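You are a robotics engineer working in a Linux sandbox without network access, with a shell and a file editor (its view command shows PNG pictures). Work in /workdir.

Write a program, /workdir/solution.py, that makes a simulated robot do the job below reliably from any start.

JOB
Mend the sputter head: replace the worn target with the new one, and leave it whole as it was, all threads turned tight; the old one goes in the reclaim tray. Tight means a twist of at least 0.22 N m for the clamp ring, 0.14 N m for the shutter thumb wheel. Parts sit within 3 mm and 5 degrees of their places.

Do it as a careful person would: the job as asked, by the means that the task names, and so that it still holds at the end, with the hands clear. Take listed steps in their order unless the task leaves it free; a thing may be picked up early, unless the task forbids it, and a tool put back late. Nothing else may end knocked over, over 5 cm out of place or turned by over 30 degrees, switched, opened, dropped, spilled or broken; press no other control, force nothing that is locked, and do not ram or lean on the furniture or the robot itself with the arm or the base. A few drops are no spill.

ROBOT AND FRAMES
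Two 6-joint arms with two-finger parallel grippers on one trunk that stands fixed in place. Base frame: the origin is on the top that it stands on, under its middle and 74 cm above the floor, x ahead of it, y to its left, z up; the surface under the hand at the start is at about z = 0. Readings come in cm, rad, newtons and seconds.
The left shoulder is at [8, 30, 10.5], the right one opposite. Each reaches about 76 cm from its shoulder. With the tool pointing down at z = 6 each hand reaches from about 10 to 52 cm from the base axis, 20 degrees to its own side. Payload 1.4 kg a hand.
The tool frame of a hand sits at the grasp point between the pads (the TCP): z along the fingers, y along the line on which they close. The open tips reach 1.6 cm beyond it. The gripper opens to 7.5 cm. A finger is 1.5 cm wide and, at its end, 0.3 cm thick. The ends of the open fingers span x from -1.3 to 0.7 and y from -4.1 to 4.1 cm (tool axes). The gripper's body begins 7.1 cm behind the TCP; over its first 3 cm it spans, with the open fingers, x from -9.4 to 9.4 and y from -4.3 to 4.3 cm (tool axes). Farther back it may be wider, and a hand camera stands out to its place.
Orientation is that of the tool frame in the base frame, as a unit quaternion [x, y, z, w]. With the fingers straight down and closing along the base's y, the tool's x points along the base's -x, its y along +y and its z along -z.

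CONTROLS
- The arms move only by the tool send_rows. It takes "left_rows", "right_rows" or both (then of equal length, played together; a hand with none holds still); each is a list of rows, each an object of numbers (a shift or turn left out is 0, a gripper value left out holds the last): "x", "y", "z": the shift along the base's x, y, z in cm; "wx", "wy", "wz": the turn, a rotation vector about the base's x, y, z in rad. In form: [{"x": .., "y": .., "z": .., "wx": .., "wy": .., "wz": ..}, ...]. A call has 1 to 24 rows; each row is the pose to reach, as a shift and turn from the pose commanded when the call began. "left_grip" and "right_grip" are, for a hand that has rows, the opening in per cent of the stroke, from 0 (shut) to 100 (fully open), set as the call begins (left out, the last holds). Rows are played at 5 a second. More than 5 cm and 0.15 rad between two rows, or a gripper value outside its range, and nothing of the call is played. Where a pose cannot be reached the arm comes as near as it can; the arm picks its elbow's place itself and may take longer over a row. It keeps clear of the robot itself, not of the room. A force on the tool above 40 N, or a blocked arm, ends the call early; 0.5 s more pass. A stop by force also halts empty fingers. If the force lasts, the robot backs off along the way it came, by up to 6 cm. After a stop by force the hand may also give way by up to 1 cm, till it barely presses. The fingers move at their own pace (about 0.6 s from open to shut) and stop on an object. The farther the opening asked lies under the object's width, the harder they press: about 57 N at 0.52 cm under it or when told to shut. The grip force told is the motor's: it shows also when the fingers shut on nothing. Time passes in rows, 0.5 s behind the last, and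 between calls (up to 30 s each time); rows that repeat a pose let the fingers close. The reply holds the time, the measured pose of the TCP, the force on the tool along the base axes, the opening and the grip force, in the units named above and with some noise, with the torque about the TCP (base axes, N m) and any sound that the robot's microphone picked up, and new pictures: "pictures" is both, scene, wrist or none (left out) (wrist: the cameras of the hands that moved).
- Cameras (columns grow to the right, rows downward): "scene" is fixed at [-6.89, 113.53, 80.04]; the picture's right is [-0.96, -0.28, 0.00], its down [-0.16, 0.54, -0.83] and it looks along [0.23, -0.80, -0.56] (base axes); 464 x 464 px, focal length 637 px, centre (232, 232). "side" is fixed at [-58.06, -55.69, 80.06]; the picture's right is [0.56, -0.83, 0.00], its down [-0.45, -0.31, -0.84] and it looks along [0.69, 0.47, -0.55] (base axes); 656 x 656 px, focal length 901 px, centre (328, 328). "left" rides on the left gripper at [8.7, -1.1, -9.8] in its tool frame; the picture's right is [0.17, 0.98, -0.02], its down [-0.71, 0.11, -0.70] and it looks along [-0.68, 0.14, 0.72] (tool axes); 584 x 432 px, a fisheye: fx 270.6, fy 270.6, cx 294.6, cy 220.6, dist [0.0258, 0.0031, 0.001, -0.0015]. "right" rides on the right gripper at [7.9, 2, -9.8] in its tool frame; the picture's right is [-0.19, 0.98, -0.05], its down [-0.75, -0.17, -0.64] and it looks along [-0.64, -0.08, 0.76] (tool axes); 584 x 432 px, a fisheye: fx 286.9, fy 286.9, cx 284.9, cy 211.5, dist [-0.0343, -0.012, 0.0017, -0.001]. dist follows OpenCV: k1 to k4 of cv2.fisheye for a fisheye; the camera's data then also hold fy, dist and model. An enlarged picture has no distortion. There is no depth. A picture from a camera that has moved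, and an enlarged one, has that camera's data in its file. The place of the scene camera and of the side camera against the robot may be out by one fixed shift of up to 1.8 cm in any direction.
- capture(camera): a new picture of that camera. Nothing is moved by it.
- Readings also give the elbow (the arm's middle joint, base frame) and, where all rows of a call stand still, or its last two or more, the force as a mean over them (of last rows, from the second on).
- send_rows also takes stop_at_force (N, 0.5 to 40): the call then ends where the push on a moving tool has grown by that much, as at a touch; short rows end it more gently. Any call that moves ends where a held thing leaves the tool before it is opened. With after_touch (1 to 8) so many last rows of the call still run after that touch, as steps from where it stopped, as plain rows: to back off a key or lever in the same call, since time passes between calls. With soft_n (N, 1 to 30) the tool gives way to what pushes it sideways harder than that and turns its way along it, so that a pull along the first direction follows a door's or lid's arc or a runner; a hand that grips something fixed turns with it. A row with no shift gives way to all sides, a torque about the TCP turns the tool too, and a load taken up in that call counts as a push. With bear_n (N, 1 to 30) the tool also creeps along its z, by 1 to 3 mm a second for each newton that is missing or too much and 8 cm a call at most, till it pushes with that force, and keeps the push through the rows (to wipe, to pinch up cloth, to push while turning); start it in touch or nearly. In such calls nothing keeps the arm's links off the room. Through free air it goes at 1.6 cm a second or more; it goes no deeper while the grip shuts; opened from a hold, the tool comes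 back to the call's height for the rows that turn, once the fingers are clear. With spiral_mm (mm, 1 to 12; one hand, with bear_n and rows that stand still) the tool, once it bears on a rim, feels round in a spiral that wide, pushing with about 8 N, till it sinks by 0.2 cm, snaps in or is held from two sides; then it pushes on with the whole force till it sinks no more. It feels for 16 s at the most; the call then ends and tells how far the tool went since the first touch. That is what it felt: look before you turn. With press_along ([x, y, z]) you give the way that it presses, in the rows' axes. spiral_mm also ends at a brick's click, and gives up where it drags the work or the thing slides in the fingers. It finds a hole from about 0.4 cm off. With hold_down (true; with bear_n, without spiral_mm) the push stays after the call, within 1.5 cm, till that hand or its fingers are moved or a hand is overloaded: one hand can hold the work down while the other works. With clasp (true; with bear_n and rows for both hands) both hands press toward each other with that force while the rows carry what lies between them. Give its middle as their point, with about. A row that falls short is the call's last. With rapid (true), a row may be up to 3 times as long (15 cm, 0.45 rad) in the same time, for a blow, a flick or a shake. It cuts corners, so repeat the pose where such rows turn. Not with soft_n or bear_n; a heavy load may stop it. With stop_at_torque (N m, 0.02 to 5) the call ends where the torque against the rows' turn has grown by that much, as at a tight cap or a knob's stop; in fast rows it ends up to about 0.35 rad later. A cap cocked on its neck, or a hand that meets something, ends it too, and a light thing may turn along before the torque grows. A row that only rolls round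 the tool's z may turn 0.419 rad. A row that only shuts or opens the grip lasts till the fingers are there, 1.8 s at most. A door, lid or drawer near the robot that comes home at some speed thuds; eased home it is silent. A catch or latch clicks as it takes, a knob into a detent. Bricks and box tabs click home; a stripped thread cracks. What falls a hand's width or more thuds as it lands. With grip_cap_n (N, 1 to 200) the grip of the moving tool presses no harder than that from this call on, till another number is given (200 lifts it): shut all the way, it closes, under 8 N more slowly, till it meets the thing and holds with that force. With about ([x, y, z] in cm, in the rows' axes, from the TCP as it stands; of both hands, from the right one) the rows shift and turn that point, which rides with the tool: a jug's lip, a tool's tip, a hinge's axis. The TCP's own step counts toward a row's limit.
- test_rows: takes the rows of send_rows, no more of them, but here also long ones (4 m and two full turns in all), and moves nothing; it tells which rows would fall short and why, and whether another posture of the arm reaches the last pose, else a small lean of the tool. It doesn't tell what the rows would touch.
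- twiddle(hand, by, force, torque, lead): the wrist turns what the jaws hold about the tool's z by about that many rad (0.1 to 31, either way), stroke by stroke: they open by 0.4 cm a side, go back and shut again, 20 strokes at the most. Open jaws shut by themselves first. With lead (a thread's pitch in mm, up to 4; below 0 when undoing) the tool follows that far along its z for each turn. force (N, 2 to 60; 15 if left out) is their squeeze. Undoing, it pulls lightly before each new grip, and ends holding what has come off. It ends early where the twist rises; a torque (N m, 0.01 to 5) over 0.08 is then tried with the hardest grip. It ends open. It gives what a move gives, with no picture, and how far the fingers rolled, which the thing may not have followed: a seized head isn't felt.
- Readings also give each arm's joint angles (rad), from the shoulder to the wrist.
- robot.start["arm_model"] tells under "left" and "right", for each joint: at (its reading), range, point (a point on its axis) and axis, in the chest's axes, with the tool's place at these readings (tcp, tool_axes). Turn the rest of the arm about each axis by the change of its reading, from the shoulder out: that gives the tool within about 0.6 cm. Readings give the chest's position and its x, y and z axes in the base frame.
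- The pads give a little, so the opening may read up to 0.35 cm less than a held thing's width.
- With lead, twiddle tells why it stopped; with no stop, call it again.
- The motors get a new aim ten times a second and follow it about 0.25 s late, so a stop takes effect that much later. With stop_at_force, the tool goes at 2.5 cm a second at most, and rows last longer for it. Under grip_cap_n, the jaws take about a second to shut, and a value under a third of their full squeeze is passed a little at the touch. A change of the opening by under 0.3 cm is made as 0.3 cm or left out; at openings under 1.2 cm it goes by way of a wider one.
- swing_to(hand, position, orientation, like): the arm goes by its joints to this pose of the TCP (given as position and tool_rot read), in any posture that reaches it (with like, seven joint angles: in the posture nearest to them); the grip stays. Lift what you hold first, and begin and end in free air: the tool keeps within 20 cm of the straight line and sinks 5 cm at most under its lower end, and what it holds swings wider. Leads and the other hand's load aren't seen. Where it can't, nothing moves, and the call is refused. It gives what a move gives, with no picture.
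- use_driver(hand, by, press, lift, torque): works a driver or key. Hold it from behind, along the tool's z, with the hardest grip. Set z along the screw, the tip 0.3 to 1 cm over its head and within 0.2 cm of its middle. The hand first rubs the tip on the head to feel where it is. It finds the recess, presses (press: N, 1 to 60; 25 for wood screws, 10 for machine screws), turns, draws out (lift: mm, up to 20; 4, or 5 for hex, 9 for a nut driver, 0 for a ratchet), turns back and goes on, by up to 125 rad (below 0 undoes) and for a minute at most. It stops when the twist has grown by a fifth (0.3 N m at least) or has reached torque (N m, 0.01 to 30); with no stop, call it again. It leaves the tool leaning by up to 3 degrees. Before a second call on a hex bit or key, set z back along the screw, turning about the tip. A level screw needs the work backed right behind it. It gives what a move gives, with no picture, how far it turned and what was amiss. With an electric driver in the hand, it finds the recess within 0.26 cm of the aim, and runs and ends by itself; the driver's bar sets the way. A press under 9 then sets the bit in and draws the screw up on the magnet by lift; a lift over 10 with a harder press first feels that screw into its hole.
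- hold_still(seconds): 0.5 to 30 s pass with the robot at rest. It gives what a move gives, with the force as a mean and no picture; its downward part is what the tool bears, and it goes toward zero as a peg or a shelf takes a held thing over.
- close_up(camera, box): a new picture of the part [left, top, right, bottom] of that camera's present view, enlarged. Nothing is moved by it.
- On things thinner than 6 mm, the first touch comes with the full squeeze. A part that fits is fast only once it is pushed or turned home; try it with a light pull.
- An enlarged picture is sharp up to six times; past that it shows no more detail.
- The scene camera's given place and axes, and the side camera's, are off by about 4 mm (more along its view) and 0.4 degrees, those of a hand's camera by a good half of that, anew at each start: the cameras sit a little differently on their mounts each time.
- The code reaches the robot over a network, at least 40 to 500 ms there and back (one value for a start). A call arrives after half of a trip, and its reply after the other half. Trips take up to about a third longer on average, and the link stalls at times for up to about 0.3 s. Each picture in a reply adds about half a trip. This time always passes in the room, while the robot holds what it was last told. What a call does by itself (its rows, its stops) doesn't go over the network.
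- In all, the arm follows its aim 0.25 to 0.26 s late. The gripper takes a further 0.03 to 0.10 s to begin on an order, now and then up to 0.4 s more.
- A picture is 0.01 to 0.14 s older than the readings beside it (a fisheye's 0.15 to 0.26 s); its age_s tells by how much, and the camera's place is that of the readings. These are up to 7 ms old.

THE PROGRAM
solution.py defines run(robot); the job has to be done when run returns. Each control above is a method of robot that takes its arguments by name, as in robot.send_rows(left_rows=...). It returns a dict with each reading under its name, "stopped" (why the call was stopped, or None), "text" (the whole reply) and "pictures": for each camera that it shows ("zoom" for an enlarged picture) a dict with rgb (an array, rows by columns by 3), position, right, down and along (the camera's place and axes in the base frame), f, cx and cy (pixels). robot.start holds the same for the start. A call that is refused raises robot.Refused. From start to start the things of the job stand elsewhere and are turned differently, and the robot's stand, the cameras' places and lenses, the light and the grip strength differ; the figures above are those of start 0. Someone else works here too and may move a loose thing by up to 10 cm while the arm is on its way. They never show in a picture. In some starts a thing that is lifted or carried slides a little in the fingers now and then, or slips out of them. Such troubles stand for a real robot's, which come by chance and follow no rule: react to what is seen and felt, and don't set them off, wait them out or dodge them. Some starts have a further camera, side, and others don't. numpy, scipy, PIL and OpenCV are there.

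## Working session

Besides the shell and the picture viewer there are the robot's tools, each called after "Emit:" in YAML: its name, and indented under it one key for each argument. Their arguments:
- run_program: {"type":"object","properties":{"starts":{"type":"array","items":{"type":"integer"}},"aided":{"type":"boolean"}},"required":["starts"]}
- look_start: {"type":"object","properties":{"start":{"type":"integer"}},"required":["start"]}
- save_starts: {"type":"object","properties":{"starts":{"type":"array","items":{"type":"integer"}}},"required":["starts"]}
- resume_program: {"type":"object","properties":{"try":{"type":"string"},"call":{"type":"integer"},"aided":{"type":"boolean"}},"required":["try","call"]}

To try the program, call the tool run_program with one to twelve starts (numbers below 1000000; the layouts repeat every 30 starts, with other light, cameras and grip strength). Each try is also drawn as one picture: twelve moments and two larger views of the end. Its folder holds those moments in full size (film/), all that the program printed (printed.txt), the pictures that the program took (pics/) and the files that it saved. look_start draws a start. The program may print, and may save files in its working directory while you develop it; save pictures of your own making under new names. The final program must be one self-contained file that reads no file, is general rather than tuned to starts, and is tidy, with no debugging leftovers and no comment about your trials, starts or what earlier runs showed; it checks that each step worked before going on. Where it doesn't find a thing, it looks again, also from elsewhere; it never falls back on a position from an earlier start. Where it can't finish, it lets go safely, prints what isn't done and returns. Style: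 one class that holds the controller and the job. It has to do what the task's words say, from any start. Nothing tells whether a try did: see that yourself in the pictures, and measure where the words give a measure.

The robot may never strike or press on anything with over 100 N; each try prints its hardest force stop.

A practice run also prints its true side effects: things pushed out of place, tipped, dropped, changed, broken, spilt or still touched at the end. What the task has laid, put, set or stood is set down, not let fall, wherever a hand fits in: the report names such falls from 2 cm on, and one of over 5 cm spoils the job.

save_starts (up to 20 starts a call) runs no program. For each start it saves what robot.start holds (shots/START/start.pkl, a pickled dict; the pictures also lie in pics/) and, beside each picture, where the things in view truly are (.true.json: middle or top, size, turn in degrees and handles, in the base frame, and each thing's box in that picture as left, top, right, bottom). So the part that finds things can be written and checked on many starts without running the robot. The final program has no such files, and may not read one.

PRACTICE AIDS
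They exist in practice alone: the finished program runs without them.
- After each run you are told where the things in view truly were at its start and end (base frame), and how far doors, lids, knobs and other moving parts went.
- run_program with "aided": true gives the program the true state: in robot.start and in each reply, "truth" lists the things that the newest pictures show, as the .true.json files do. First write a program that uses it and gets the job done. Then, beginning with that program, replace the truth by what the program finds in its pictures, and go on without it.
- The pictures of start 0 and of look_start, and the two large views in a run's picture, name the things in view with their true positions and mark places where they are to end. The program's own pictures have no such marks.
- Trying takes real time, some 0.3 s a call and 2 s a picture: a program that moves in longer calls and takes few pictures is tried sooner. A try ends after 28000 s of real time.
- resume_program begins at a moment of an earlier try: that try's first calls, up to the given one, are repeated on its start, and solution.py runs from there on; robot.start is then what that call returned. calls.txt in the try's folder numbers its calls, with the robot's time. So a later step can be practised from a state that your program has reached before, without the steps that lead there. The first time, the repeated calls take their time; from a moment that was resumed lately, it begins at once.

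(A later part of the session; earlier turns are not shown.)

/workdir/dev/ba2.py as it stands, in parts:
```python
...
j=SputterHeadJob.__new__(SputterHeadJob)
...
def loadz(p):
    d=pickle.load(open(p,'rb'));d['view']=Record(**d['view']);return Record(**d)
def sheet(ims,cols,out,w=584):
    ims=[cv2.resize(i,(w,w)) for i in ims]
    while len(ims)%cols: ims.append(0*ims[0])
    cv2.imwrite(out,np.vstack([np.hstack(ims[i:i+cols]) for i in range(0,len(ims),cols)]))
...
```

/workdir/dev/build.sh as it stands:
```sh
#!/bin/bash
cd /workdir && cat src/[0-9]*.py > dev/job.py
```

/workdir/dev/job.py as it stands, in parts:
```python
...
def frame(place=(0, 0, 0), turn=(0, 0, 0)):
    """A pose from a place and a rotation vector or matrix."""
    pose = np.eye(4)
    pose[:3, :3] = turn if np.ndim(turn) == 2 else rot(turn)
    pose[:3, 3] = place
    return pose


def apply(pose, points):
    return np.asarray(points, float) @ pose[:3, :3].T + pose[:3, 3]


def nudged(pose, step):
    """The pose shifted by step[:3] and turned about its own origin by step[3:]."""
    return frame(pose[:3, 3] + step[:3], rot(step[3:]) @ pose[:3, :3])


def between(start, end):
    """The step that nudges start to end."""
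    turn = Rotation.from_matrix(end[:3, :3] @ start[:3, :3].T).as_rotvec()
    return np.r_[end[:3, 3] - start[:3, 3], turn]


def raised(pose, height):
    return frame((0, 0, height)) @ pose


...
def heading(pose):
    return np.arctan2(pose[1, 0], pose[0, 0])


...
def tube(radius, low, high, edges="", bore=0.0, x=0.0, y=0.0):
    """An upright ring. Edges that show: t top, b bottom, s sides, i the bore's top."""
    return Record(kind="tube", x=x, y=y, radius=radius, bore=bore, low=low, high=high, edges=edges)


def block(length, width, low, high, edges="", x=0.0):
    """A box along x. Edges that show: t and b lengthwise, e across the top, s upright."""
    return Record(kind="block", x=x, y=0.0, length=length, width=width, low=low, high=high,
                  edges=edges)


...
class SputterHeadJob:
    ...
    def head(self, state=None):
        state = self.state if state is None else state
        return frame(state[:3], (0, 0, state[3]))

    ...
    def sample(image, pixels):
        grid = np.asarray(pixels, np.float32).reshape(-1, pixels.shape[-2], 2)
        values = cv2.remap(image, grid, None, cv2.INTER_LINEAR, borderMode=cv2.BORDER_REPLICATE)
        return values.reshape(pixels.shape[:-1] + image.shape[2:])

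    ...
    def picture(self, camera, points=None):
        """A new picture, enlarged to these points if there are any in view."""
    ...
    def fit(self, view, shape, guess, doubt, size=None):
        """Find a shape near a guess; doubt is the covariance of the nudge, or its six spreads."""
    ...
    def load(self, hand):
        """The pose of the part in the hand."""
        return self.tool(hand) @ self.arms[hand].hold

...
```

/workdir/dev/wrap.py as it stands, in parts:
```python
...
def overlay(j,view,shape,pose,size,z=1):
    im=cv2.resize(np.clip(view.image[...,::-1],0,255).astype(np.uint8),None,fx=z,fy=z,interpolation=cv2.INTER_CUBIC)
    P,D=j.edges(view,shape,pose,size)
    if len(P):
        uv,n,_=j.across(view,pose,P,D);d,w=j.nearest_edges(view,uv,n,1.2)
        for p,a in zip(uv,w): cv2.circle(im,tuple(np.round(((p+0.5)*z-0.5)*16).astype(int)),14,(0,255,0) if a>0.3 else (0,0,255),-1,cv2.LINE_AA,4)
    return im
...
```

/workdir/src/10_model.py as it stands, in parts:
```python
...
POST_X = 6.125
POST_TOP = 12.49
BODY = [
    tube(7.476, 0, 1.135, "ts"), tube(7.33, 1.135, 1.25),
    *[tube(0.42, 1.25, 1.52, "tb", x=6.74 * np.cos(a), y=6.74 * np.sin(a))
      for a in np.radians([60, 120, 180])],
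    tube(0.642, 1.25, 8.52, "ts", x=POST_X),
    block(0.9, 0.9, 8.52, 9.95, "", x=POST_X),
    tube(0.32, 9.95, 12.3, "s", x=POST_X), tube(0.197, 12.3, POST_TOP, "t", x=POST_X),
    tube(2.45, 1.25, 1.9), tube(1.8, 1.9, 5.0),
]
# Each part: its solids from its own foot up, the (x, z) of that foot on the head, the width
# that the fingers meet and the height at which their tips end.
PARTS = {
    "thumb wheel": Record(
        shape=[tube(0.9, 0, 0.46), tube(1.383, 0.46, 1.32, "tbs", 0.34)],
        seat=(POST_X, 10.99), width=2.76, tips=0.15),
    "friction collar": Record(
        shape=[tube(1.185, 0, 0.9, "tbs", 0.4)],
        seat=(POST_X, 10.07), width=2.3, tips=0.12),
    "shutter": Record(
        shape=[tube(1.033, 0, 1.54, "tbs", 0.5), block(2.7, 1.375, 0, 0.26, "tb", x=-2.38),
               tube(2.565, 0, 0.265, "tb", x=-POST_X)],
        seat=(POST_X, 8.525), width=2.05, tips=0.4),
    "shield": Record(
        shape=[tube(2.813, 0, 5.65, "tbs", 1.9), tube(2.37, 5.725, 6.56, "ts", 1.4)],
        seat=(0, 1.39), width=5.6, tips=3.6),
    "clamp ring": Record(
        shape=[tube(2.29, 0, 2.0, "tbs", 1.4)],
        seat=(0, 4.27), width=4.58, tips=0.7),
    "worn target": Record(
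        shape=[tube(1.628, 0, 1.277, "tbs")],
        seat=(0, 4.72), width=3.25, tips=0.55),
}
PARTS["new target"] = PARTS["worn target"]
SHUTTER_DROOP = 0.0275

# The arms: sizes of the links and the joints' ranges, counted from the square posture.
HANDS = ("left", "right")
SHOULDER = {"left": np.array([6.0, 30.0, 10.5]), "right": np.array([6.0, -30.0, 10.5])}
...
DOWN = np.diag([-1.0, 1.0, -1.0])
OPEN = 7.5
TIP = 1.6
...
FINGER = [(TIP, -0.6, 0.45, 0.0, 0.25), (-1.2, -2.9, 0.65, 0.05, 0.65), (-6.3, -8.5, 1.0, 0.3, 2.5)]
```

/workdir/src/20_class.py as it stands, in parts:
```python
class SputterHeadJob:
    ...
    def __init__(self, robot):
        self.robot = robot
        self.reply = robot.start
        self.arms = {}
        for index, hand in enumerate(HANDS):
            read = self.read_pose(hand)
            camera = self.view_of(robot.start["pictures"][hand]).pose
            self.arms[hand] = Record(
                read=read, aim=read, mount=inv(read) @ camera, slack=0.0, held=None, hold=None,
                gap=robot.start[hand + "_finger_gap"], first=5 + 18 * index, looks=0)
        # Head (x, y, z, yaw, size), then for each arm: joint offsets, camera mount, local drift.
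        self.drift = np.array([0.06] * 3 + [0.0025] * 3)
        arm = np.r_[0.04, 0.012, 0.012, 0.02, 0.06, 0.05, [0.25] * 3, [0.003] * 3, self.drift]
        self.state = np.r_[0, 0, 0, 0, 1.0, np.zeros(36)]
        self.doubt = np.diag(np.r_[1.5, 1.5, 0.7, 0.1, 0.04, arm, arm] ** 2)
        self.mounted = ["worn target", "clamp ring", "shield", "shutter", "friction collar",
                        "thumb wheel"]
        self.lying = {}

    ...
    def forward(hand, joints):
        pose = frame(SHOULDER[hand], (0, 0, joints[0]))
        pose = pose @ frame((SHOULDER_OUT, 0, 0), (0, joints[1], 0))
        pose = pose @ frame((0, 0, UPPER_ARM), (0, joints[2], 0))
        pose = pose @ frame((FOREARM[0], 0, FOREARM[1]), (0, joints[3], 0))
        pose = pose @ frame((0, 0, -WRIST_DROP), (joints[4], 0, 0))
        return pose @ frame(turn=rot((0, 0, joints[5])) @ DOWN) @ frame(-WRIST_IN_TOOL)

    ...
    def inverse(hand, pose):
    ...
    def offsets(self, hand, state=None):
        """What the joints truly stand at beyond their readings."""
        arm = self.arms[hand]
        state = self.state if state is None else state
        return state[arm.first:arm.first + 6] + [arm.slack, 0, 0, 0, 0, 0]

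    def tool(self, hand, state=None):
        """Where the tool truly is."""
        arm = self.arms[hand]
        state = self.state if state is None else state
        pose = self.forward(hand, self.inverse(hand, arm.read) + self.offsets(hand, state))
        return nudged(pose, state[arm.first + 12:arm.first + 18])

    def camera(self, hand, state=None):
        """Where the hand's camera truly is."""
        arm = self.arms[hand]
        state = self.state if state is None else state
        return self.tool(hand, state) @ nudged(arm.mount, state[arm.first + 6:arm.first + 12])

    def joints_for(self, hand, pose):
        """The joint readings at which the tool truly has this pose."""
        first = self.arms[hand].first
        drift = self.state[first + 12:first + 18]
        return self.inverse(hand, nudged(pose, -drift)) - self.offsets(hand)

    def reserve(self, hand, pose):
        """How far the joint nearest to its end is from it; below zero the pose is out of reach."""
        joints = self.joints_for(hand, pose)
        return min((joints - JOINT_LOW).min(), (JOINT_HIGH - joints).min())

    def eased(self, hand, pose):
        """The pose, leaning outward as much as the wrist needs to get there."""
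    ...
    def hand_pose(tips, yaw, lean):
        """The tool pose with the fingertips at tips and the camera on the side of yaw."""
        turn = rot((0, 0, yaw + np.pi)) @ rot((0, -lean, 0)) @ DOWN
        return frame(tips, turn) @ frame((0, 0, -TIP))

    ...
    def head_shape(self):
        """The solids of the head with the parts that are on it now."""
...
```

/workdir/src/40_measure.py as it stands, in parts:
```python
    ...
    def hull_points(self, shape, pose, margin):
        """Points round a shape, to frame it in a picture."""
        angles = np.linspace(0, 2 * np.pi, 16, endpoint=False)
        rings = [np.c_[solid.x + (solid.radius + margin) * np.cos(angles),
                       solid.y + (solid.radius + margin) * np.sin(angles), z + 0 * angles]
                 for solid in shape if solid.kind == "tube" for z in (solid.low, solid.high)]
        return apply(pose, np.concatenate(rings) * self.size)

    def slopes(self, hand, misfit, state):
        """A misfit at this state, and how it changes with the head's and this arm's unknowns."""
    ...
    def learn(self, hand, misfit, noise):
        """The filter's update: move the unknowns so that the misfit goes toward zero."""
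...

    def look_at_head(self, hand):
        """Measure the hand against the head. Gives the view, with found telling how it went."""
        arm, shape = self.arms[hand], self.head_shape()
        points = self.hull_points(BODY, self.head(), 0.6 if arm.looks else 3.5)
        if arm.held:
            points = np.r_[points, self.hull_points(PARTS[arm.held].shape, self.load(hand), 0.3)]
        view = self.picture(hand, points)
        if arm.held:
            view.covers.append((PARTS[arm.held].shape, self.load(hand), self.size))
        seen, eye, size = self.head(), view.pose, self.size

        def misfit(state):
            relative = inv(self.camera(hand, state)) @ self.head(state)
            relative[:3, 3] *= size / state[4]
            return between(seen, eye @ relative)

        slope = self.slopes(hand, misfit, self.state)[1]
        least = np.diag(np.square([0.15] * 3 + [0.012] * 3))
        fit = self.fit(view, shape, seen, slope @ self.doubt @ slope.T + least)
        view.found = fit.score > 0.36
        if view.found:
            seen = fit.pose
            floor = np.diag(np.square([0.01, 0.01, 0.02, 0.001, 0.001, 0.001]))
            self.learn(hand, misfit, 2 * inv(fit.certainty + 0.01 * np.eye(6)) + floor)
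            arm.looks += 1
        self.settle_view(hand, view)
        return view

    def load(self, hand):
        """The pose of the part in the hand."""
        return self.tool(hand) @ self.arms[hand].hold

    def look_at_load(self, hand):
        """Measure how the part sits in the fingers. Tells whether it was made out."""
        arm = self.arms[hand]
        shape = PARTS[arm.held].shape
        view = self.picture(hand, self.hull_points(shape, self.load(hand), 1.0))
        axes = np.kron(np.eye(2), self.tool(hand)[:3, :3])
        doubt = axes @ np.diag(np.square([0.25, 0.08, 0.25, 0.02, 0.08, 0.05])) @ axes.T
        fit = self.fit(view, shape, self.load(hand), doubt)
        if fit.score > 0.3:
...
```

View /workdir/v/a.jpg

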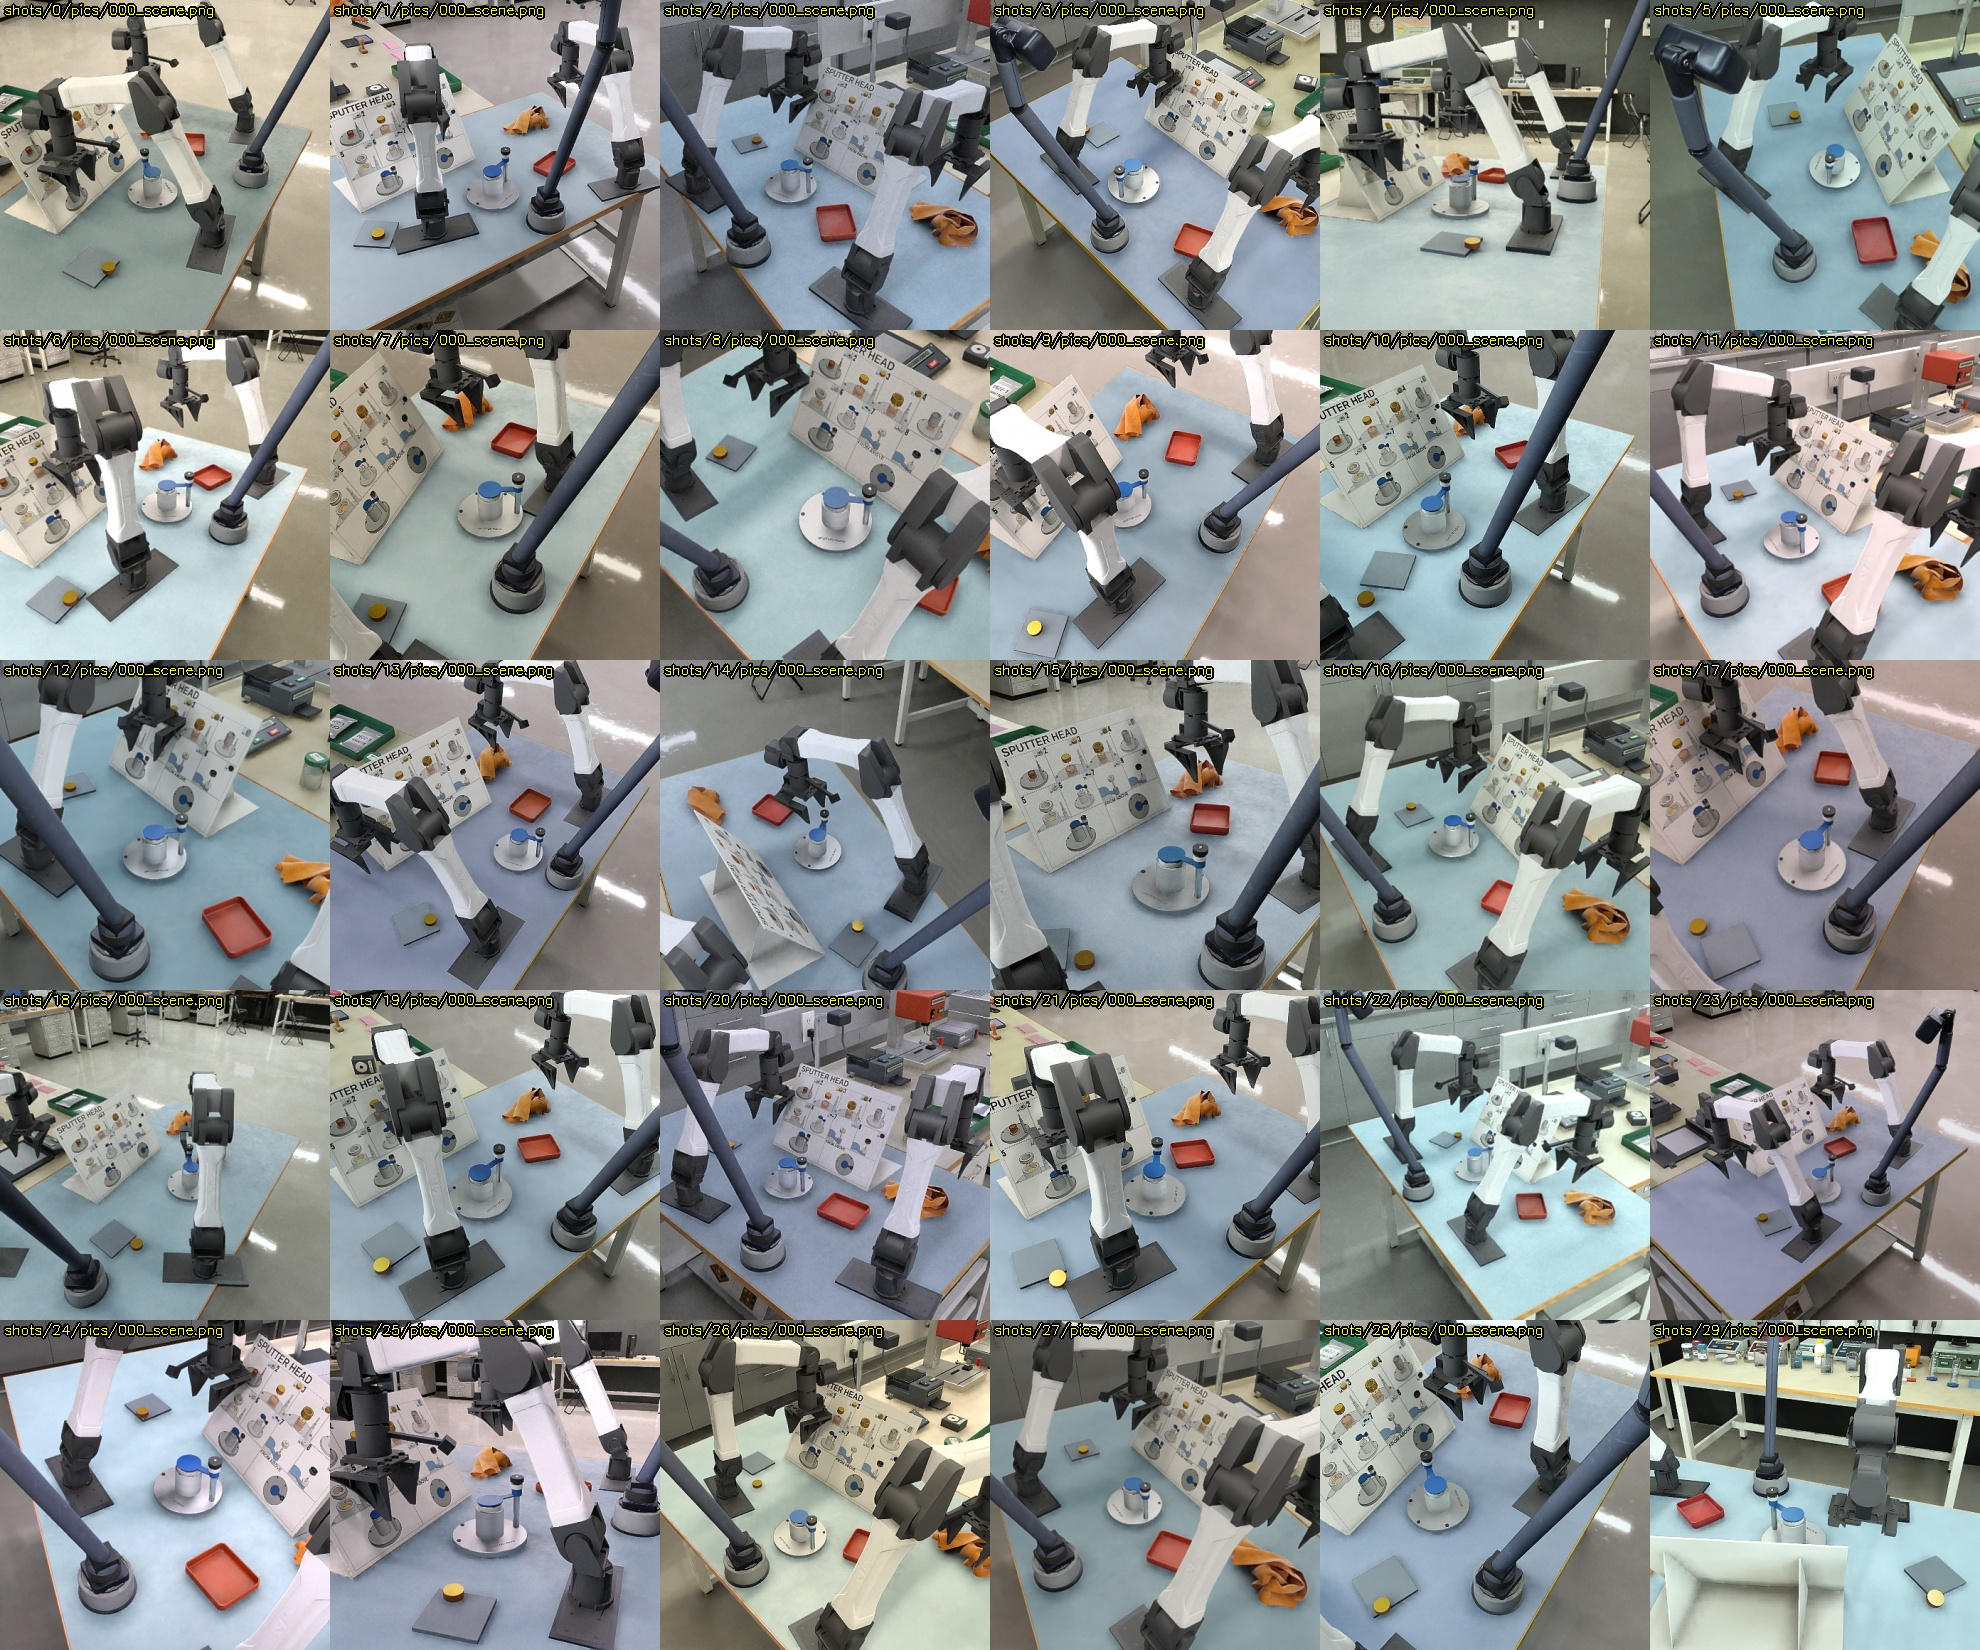

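```bash
cd /workdir && python3 - <<'EOF'
p='src/10_model.py';s=open(p).read()
a=s.index('BODY = [');b=s.index('SHUTTER_DROOP')
s=s[:a]+'''BODY = [
    tube(7.476, 0, 1.135, "ts"), tube(7.33, 1.135, 1.25),
    *[tube(0.41, 1.25, 1.52, "tb", x=6.74 * np.cos(a), y=6.74 * np.sin(a))
      for a in np.radians([60, 120, 180])],
    tube(0.64, 1.25, 8.52, "ts", x=POST_X), block(0.76, 0.76, 8.52, 9.8, "s", x=POST_X),
    tube(0.31, 9.8, 12.3, "s", x=POST_X), tube(0.197, 12.3, POST_TOP, "t", x=POST_X),
    tube(2.492, 1.25, 2.0, "ts"), tube(1.854, 2.065, 4.69, "bs"),
    tube(1.825, 4.69, 5.05, "tsi", 1.714),
]
# Each part: its solids from its own foot up; the (x, z) of that foot on the head; the width that
# the fingers meet; and, above its foot, where the fingertips end and where it comes clear.
PARTS = {
    "thumb wheel": Record(
        shape=[tube(0.9, 0, 0.46, "", 0.34), tube(1.383, 0.46, 1.32, "tbs", 0.34)],
        seat=(POST_X, 10.99), width=2.7, tips=0.3, clear=1.5),
    "friction collar": Record(
        shape=[tube(1.185, 0, 0.9, "tbs", 0.36)],
        seat=(POST_X, 10.07), width=2.3, tips=0.15, clear=2.42),
    "shutter": Record(
        shape=[tube(1.033, 0, 1.54, "tbs", 0.45), block(2.7, 1.375, 0, 0.26, "tb", x=-2.38),
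               tube(2.565, 0, 0.265, "tb", x=-POST_X)],
        seat=(POST_X, 8.525), width=2.03, tips=0.55, clear=3.97),
    "shield": Record(
        shape=[tube(2.813, 0, 5.65, "tbs", 1.46), tube(2.37, 5.725, 6.56, "tsi", 1.46)],
        seat=(0, 1.39), width=5.6, tips=3.9, clear=4.9),
    "clamp ring": Record(
        shape=[tube(2.312, 0, 1.93, "bs", 1.9), tube(2.205, 1.74, 2.045, "ti", 1.418)],
        seat=(0, 4.227), width=4.55, tips=0.6, clear=1.75),
    "worn target": Record(
        shape=[tube(1.63, 0, 1.26, "tbs"), tube(1.169, 1.26, 1.28, "t"),
               tube(0.588, 1.26, 1.28, "t")],
        seat=(0, 4.7), width=3.22, tips=0.55, clear=0.37),
    "new target": Record(
        shape=[tube(1.63, 0, 1.26, "tbs")],
        seat=(0, 4.7), width=3.22, tips=0.55, clear=0.37),
}
'''+s[b:]
open(p,'w').write(s)
EOF
dev/build.sh; cat > dev/t8.py <<'EOF'
from ba2 import *
ims=[]
for f,n,ck in (('009_start0/z_87_wheel','thumb wheel','009_start0/ck88'),('009_start0/z_115_collar','friction collar','009_start0/ck116'),('009_start0/z_133_shutter','shutter','009_start0/ck134'),('010_start0/z_159_shield','shield','010_start0/ck160'),('011_start0/z_242_ring','clamp ring','011_start0/ck243'),('011_start0/z_270_target','worn target','011_start0/ck271')):
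    z=loadz(f'/workdir/runs/{f}.pkl');g=pickle.load(open(f'/workdir/runs/{ck}.pkl','rb'))['lying'][n]
    g=frame(np.r_[g[:2,3],z.head[2,3]],(0,0,heading(g)))
    t=time.time();ft=j.fit(z.view,PARTS[n].shape,g,[.3,.3,.15,.01,.01,.05],z.size);print(n,ft.score,between(g,ft.pose),time.time()-t)
    ims.append(overlay(j,z.view,PARTS[n].shape,ft.pose,z.size))
sheet(ims,3,'/workdir/v/a.jpg')
EOF
cd dev; python3 t8.py
```

```text
thumb wheel 0.624008923054179 [ 0.05  0.08  0.18  0.01  0.   -0.  ] 0.21735787391662598
friction collar 0.7367543196546916 [-0.02  0.02 -0.02  0.01  0.    0.  ] 0.1848161220550537
shutter 0.5461923020568228 [-0.1  -0.   -0.04  0.01  0.01  0.  ] 0.19166088104248047
shield 0.5279526549004568 [ 0.01 -0.02  0.19 -0.01  0.   -0.  ] 0.19689369201660156
clamp ring 0.6130451794215027 [-0.2  -0.35  0.18  0.    0.01 -0.  ] 0.1890254020690918
worn target 0.4965846809588155 [ 0.36 -0.89  0.29 -0.01 -0.   -0.  ] 0.24171924591064453
```

View /workdir/v/a.jpg

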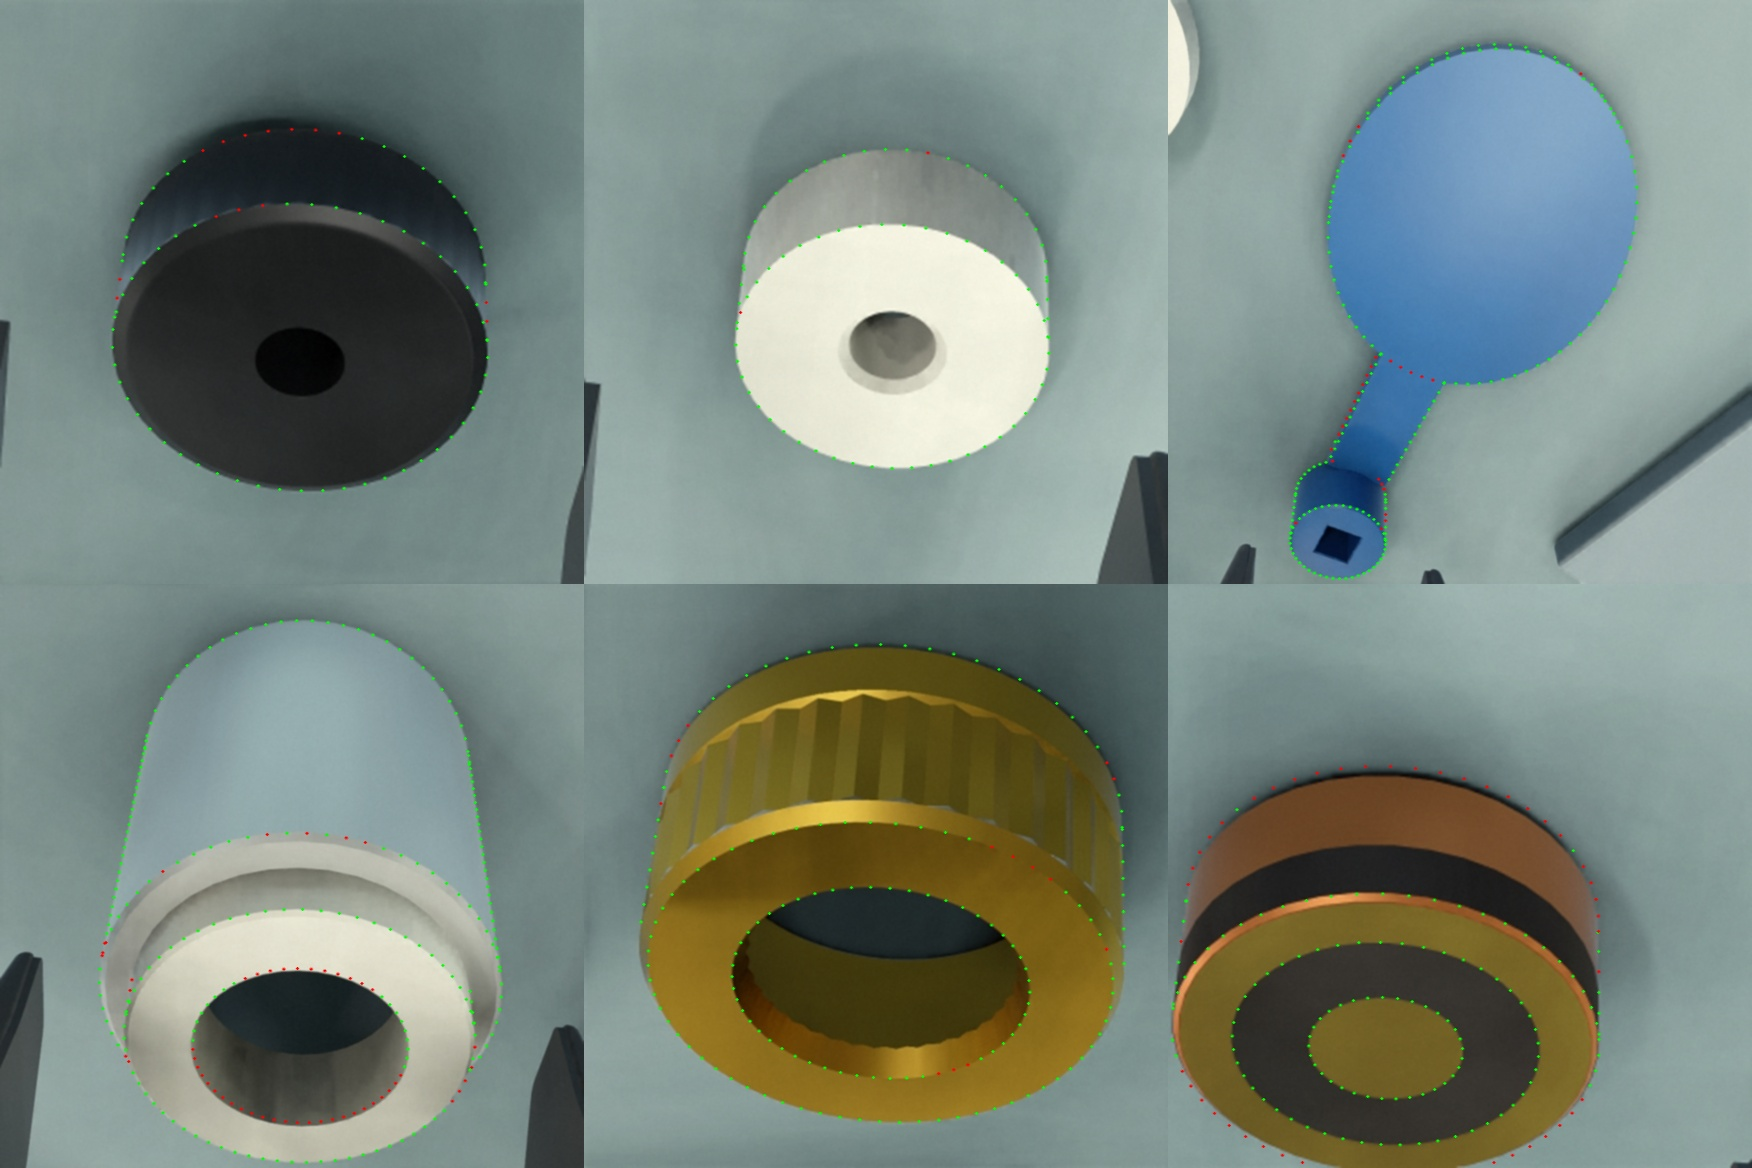

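```bash
cd /workdir && python3 - <<'EOF'
p='src/10_model.py';s=open(p).read()
s=s.replace('"tbs", 1.46)','"tbs", 1.49)').replace('"tsi", 1.46)','"tsi", 1.49)')
s=s.replace('''shape=[tube(1.63, 0, 1.26, "tbs"), tube(1.169, 1.26, 1.28, "t"),
               tube(0.588, 1.26, 1.28, "t")]''','''shape=[tube(1.625, 0.04, 1.23, "tbs"), tube(1.175, 1.23, 1.28, "t"),
               tube(0.59, 1.23, 1.28, "t")]''').replace('shape=[tube(1.63, 0, 1.26, "tbs")]','shape=[tube(1.625, 0.04, 1.23, "tbs"), tube(1.5, 1.23, 1.28)]')
s=s.replace('''shape=[tube(0.9, 0, 0.46, "", 0.34), tube(1.383, 0.46, 1.32, "tbs", 0.34)]''','''shape=[tube(0.9, 0, 0.46, "", 0.33), tube(1.383, 0.46, 1.32, "tbs", 0.33),
               tube(1.27, 1.32, 1.39, "i", 0.33)]''')
s+='''LEANS = (0.2, 0.3, 0.1, 0.45, 0.0, 0.6)
'''
open(p,'w').write(s)

p='src/20_class.py';s=open(p).read()
s=s.replace("first=5 + 18 * index, looks=0)","first=5 + 18 * index, looks=0, felt=False)")
open(p,'w').write(s)

p='src/40_measure.py';s=open(p).read()
a=s.index('    def look_at_head')
s=s[:a]+'''    def look_at_head(self, hand):
        """Measure the hand against the head, which may have been shifted. Tells if it was seen."""
        arm, shape = self.arms[hand], self.head_shape()
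        view = self.picture(hand, self.hull_points(BODY, self.head(), 0.8 if arm.looks else 3.5))
        view.covers += self.parts_about()
        seen, eye, size = self.head(), view.pose, self.size

        def misfit(state):
            relative = inv(self.camera(hand, state)) @ self.head(state)
            relative[:3, 3] *= size / state[4]
            return between(seen, eye @ relative)

        slope = self.slopes(hand, misfit, self.state)[1]
        shifted = np.diag(np.r_[1, 1, 0, 0.04, np.zeros(len(self.state) - 4)])
        least = np.diag(np.square([0.15] * 3 + [0.012] * 3))
        fit = self.fit(view, shape, seen, slope @ self.doubt @ slope.T + least)
        if fit.score < 0.48:
            wider = self.fit(view, shape, seen, slope @ (self.doubt + shifted) @ slope.T + least)
            fit = wider if wider.score > fit.score + 0.02 else fit
        if fit.score < 0.33:
            return False
        floor = np.diag(np.square([0.01, 0.01, 0.02, 0.001, 0.001, 0.001]))
        noise = 2 * inv(fit.certainty + 0.01 * np.eye(6)) + floor
        step, seen = between(seen, fit.pose), fit.pose
        surprise = step @ inv(slope @ self.doubt @ slope.T + noise) @ step
        self.doubt += shifted * (0.2 if surprise > 25 else 0.0003)
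        self.learn(hand, misfit, noise)
        arm.looks += 1
        return True

    def load(self, hand):
        """The pose of the part in the hand."""
        return self.tool(hand) @ self.arms[hand].hold

    def parts_about(self, but=None):
        """The parts on the table and in the hands, as things that may hide others."""
        held = {arm.held: self.load(hand) for hand, arm in self.arms.items() if arm.held}
        return [(PARTS[name].shape, pose, self.size)
                for name, pose in {**self.lying, **held}.items() if name != but]

    def look_at_part(self, hand, name, guess, doubt, margin=1.0):
        """Measure a part near a guess. Gives its pose, or None if it isn't there."""
        shape = PARTS[name].shape
        view = self.picture(hand, self.hull_points(shape, guess, margin))
        view.covers += self.parts_about(but=name) + [(BODY, self.head(), self.size)]
        fit = self.fit(view, shape, guess, doubt)
        return fit.pose if fit.score > 0.34 else None

    def look_at_load(self, hand):
        """Measure how the part sits in the fingers. Tells whether it is still there."""
        arm = self.arms[hand]
        if arm.gap < 0.5:
            return False
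        axes = np.kron(np.eye(2), self.tool(hand)[:3, :3])
        for spread in (1, 3):
            doubt = np.diag(np.square(spread * np.array([0.2, 0.06, 0.2, 0.015, 0.07, 0.04])))
            pose = self.look_at_part(hand, arm.held, self.load(hand), axes @ doubt @ axes.T,
                                     0.4 + 0.5 * spread)
            if pose is not None:
                arm.hold = inv(self.tool(hand)) @ pose
                break
        return True

'''
open(p,'w').write(s)
EOF
cat > src/45_plan.py <<'EOF'
    # ---------------------------------------------------------------- planning

    def hand_points(self, hand, gap):
        """Points on the fingers, the gripper's body and the camera, in the tool frame."""
        cuts, points = np.array(FINGER), []
        for z in np.linspace(TIP, cuts[-1, 0], 11):
            rear, front, inner, outer = [np.interp(-z, -cuts[:, 0], side) for side in cuts.T[1:]]
            points += [(x, side * (gap / 2 + face), z) for side in (-1, 1)
                       for x in np.linspace(rear, front, int((front - rear) / 0.7) + 2)
                       for face in (inner, (inner + outer) / 2, outer)]
        points += [(x, y, -7.1) for x in np.linspace(-9.6, 1.8, 15)
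                   for y in np.linspace(-1, 1, 15) * max(4.3, gap / 2 + 2.3)]
        lens = self.arms[hand].mount[:3, 3]
        points += [(x, lens[1] + y, lens[2] - 0.4) for x in np.arange(0, lens[0], 0.7)
                   for y in (-0.5, 0.5)]
        points += [lens + (x, y, z) for x in (-1, 0, 1, 2.7) for y in (-1.4, 0, 1.4)
                   for z in (-2, 0.9)]
        return np.array(points)

    def obstacles(self, hand, but=None):
        """Upright cylinders (x, y, radius, top) round what is known, but those on one axis."""
        found = [(0, 0, 6.5, 10), (-1, 0, 4, 60)]
        for other, (x, y, _) in SHOULDER.items():
            found += [(x, y, 5, 16), (x, y - 6.5, 5, 2), (x, y + 6.5, 5, 2)]
            if other != hand:
                found += [(x, y, 7, 45), (*self.rest_pose(other)[:2, 3], 12, 45)]
        things = [(PARTS[name].shape, pose) for name, pose in self.lying.items()]
        for shape, pose in things + [(self.head_shape(), self.head())]:
            for solid in shape:
                if solid.kind == "tube":
                    x, y, top = apply(pose, np.array([solid.x, solid.y, solid.high]) * self.size)
                    found.append((x, y, max(0.55, solid.radius * self.size), top))
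        found = np.array(found, float)
        return found if but is None else found[norm(found[:, :2] - but[:2], axis=1) > 0.9]

    @staticmethod
    def clearance(points, obstacles):
        aside = np.hypot(points[:, :1] - obstacles[:, 0], points[:, 1:2] - obstacles[:, 1])
        return np.maximum(aside - obstacles[:, 2], points[:, 2:] - obstacles[:, 3]).min()

    def judge(self, hand, place, gap, rise):
        """A function that rates a tool pose for work at a place, with room to rise from it.

        Below zero the pose won't do; one is the best."""
        points, obstacles = self.hand_points(hand, gap), self.obstacles(hand, but=place)

        def merit(pose):
            reach = min(self.reserve(hand, raised(pose, height)) for height in (0, rise))
            if reach < 0:
                return reach
            world = apply(pose, points)
            room = min(self.clearance(world, obstacles), 5 * (world[:, 2].min() - self.state[2] + 0.2))
            return min(reach / 0.2, room / 0.8, 1)

        return merit

    def best_of(self, hand, poses, merit):
        """The pose that is safest and least twisted, and its merit."""
        merits = np.array([merit(pose) for pose in poses])
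        strain = np.array([0.06 * abs(self.inverse(hand, pose)[5]) + 0.5 * abs(pose[2, 0] + 0.2)
                           for pose in poses])
        best = np.argmax(merits - strain + (merits > 0))
        return poses[best], merits[best]

    def opening(self, name):
        """How wide the fingers open round a part."""
        return min(OPEN, PARTS[name].width * self.size + 1.1)

    def grip_pose(self, name, pose, yaw, lean):
        return pose @ self.hand_pose((0, 0, PARTS[name].tips * self.size), yaw, lean)

    def plan_grip(self, hand, name, source, goal):
        """A grip on the part at source with which it can also be brought to goal, and its merit."""
        rise = PARTS[name].clear * self.size + 0.5
        yaws = np.linspace(0, 2 * np.pi, 36, endpoint=False)
        here = self.judge(hand, source[:3, 3], self.opening(name), rise)
        there = self.judge(hand, goal[:3, 3], self.opening(name), rise)
        plans = []
        for lean in LEANS:
            poses = [self.grip_pose(name, source, yaw, lean) for yaw in yaws]
            if name == "shutter":
                carry = goal @ inv(source)
                plans.append(self.best_of(hand, poses, lambda p: min(here(p), there(carry @ p))))
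            else:
                pose, merit = self.best_of(hand, poses, here)
                ends = [there(self.grip_pose(name, goal, yaw, lean)) for yaw in yaws]
                plans.append((pose, min(merit, max(ends))))
            if plans[-1][1] > 0.6:
                break
        return max(plans, key=lambda plan: plan[1])

    def plan_strokes(self, hand, name):
        """The longest turn that the hand can make round a threaded part: lean and end yaws."""
        place = self.seat(name)[:3, 3]
        merit = self.judge(hand, place, self.opening(name), 1.4)
        yaws = np.arctan2(*(SHOULDER[hand] - place)[1::-1]) + np.arange(-1.8, 1.81, 0.06)
        plans = [Record(lean=0.0, low=0.0, high=0.0)]
        for lean in LEANS[:4]:
            good = [merit(self.grip_pose(name, frame(place), yaw, lean)) > 0.12 for yaw in yaws]
            ends = np.flatnonzero(np.diff(np.r_[0, good, 0])).reshape(-1, 2)
            plans += [Record(lean=lean, low=yaws[first], high=yaws[last - 1]) for first, last in ends]
        return max(plans, key=lambda plan: plan.high - plan.low - abs(plan.lean - 0.2))

    def free_room(self, points):
        """How far these points are from the nearest thing or edge on the table."""
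        return self.sample(self.free, (np.asarray(points)[:, 1::-1] - MAP_CORNER[::-1]) / MAP_CELL)

    def plan_parking(self, hand):
        """The tool pose at which the held part stands on a free, handy patch of the table."""
        arm = self.arms[hand]
        outline = self.hull_points(PARTS[arm.held].shape, np.eye(4), 0)
        spots = np.mgrid[8:46:2.0, -56:57:2.0, :1].reshape(3, -1).T + (0, 0, self.state[2])
        out = norm(spots[:, :2] - SHOULDER[hand][:2], axis=1)
        room = self.free_room(spots)
        cost = (np.maximum(abs(out - 25), 4) + 0.4 * norm(spots - self.state[:3], axis=1)
                - np.minimum(room, 7))
        obstacles = self.obstacles(hand) + (0, 0, 0, 100)
        for margin in (3.5, 2.0):
            for spot in spots[np.argsort(cost)][room[np.argsort(cost)] > margin + 1]:
                ahead = np.arctan2(*(SHOULDER[hand] - spot)[1::-1]) - heading(inv(arm.hold))
                for roll in (0, 0.6, -0.6, 1.2, -1.2):
                    place = frame(spot, (0, 0, ahead + roll))
                    foot = apply(place, outline)
                    if min(self.free_room(foot).min(), self.clearance(foot, obstacles)) > margin:
                        pose = place @ inv(arm.hold)
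                        if self.judge(hand, spot, self.opening(arm.held), 4)(raised(pose, 0.3)) > 0.9:
                            return pose
        raise RuntimeError(f"there is no free place for the {arm.held}")

EOF
cat > src/50_motion.py <<'EOF'
    # ---------------------------------------------------------------- moving

    def read_pose(self, hand):
        turn = Rotation.from_quat(self.reply[hand + "_tool_rot"]).as_matrix()
        return frame(self.reply[hand + "_position"], turn)

    def take_reading(self, hand, read):
        """Follow a new reading: the base joint's slack trails it, and the local drift fades."""
        arm = self.arms[hand]
        change = self.inverse(hand, read) - self.inverse(hand, arm.read)
        arm.read = read
        arm.slack = np.clip(arm.slack - change[0], -0.0022, 0.0022)
        kept = np.exp(-0.02 - np.sqrt(norm(change)))
        drift = np.arange(arm.first + 12, arm.first + 18)
        self.state[drift] *= kept
        self.doubt[drift] *= kept
        self.doubt[:, drift] *= kept
        self.doubt[drift, drift] += (1 - kept ** 2) * self.drift ** 2

    @staticmethod
    def line(start, end, pace, turn=0.12):
        """Poses from start to end in steps of at most pace cm and turn rad."""
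        step = between(start, end)
        count = int(max(1, np.ceil(norm(step[:3]) / pace), np.ceil(norm(step[3:]) / turn)))
        return [nudged(start, step * (i + 1) / count) for i in range(count)]

    def play(self, hand, poses, gap=None, **options):
        """Lead the tool through these true poses, a row each. Tells whether all were played."""
        arm = self.arms[hand]
        aims = [arm.aim]
        for pose in poses:
            aim = self.forward(hand, self.joints_for(hand, pose))
            aims += self.line(aims[-1], aim, 4.5, 0.42 if options.get("rapid") else 0.145)
        aims = aims[1:]
        if gap is not None:
            options[hand + "_grip"] = float(np.clip(100 * gap / OPEN, 0, 100))
        while aims:
            steps = [between(arm.aim, aim) for aim in aims[:24]]
            count = next((i for i, step in enumerate(steps) if norm(step[3:]) > 2.9), len(steps))
            options[hand + "_rows"] = [dict(zip(("x", "y", "z", "wx", "wy", "wz"), map(float, step)))
                                       for step in steps[:count]]
            self.reply = self.robot.send_rows(**options)
            self.take_reading(hand, self.read_pose(hand))
            arm.gap = self.reply[hand + "_finger_gap"]
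            if self.reply["stopped"]:
                arm.aim = arm.read
                return False
            arm.aim, aims = aims[count - 1], aims[count:]
        return True

    def aimed(self, hand):
        """The true pose that the hand was last sent to."""
        arm = self.arms[hand]
        pose = self.forward(hand, self.inverse(hand, arm.aim) + self.offsets(hand))
        return nudged(pose, self.state[arm.first + 12:arm.first + 18])

    def move(self, hand, pose, pace=1.0, **options):
        """Go straight to a pose, at pace cm a row."""
        way = self.line(self.aimed(hand), self.eased(hand, pose), pace)
        return self.play(hand, [self.eased(hand, step) for step in way], **options)

    def settle(self, hand, pose, within=0.05, tries=5):
        """Bring the tool to a pose near by, making up for what its soft joints fall short."""
        for _ in range(tries):
            error = between(self.tool(hand), pose)
            if norm(error * (1, 1, 0.5, 2, 2, 2)) < within:
                break
            self.play(hand, self.line(self.aimed(hand), nudged(self.aimed(hand), error), 0.5))

    def set_fingers(self, hand, gap, force=200):
        """Open the fingers to gap, or shut them (gap 0) with this force, and wait for them."""
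        self.play(hand, [self.aimed(hand)] * (5 if gap == 0 else 3), gap, grip_cap_n=force)

    def sweep(self, hand, start, end):
        """Poses along the line between two, kept off the arm's own base and within its roll."""
        base = SHOULDER[hand]
        ends = []
        for pose in (start, end):
            out = pose[:3, 3] - base
            turn = rot((0, 0, -np.arctan2(out[1], out[0]))) @ pose[:3, :3] @ DOWN
            ends.append(np.r_[out, Rotation.from_matrix(turn).as_euler("YXZ"), min(18, norm(out[:2]))])
        change = ends[1] - ends[0]
        poses = []
        for point in np.linspace(*ends, int(max(norm(change[:3]) / 2.5, norm(change[3:6]) / 0.13)) + 2):
            point[:2] *= max(1, point[6] / norm(point[:2]))
            turn = Rotation.from_euler("YXZ", point[3:6]).as_matrix() @ DOWN
            poses.append(frame(base + point[:3], rot((0, 0, np.arctan2(point[1], point[0]))) @ turn))
        return poses

    def travel(self, hand, goal, gap=None):
        """Go up, across above whatever is in the way, and down to a pose."""
        arm, start = self.arms[hand], self.aimed(hand)
        points = self.hand_points(hand, max(arm.gap, gap or 0))
        if arm.held:
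            points = np.r_[points, self.hull_points(PARTS[arm.held].shape, arm.hold, 0),
                           self.hull_points(PARTS[arm.held].shape, arm.hold, -1)]
        obstacles = np.r_[self.obstacles(hand), [(0, 0, 1e3, self.state[2] + CLUTTER_HEIGHT)]]
        for level in np.arange(max(start[2, 3], goal[2, 3]), 30):
            ends = [raised(pose, level - pose[2, 3]) for pose in (start, goal)]
            across = [self.eased(hand, pose) for pose in self.sweep(hand, *ends)]
            world = [apply(pose, points) for pose in across]
            if min(step[:, 2].min() for step in world) > self.state[2] + POST_TOP * self.size + 1.2:
                break
            if all(self.clearance(step, obstacles) > 1.2 for step in world):
                break
        way = self.line(start, ends[0], 1.5) + across + self.line(ends[1], goal, 1.5)
        way.insert(len(way) - len(self.line(ends[1], goal, 1.5)), ends[1])
        return self.play(hand, [self.eased(hand, pose) for pose in way], gap)

    def rest_pose(self, hand):
        """Where a hand waits, high up and out of the other one's way."""
        side = 0.35 * np.sign(SHOULDER[hand][1])
        tips = SHOULDER[hand] + (19 * np.cos(side), 19 * np.sin(side), 8)
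        return self.hand_pose(tips, side + np.pi, 0.2)

EOF
cat >> src/10_model.py <<'EOF'

# The map of the table: its corner (x, y), its cell, its size in cells, and how high things lie.
MAP_CORNER, MAP_CELL, MAP_SIZE = np.array([-6.0, -70.0]), 0.4, (190, 350)
CLUTTER_HEIGHT = 4.5


EOF
sed -i '/^FINGER = /{n;d}' src/10_model.py; tail -12 src/10_model.py
```

```text
OPEN = 7.5
TIP = 1.6
# Cuts through a finger: tool z, rear and front x, inner and outer face from the pad.
FINGER = [(TIP, -0.6, 0.45, 0.0, 0.25), (-1.2, -2.9, 0.65, 0.05, 0.65), (-6.3, -8.5, 1.0, 0.3, 2.5)]

LEANS = (0.2, 0.3, 0.1, 0.45, 0.0, 0.6)

# The map of the table: its corner (x, y), its cell, its size in cells, and how high things lie.
MAP_CORNER, MAP_CELL, MAP_SIZE = np.array([-6.0, -70.0]), 0.4, (190, 350)
CLUTTER_HEIGHT = 4.5
```

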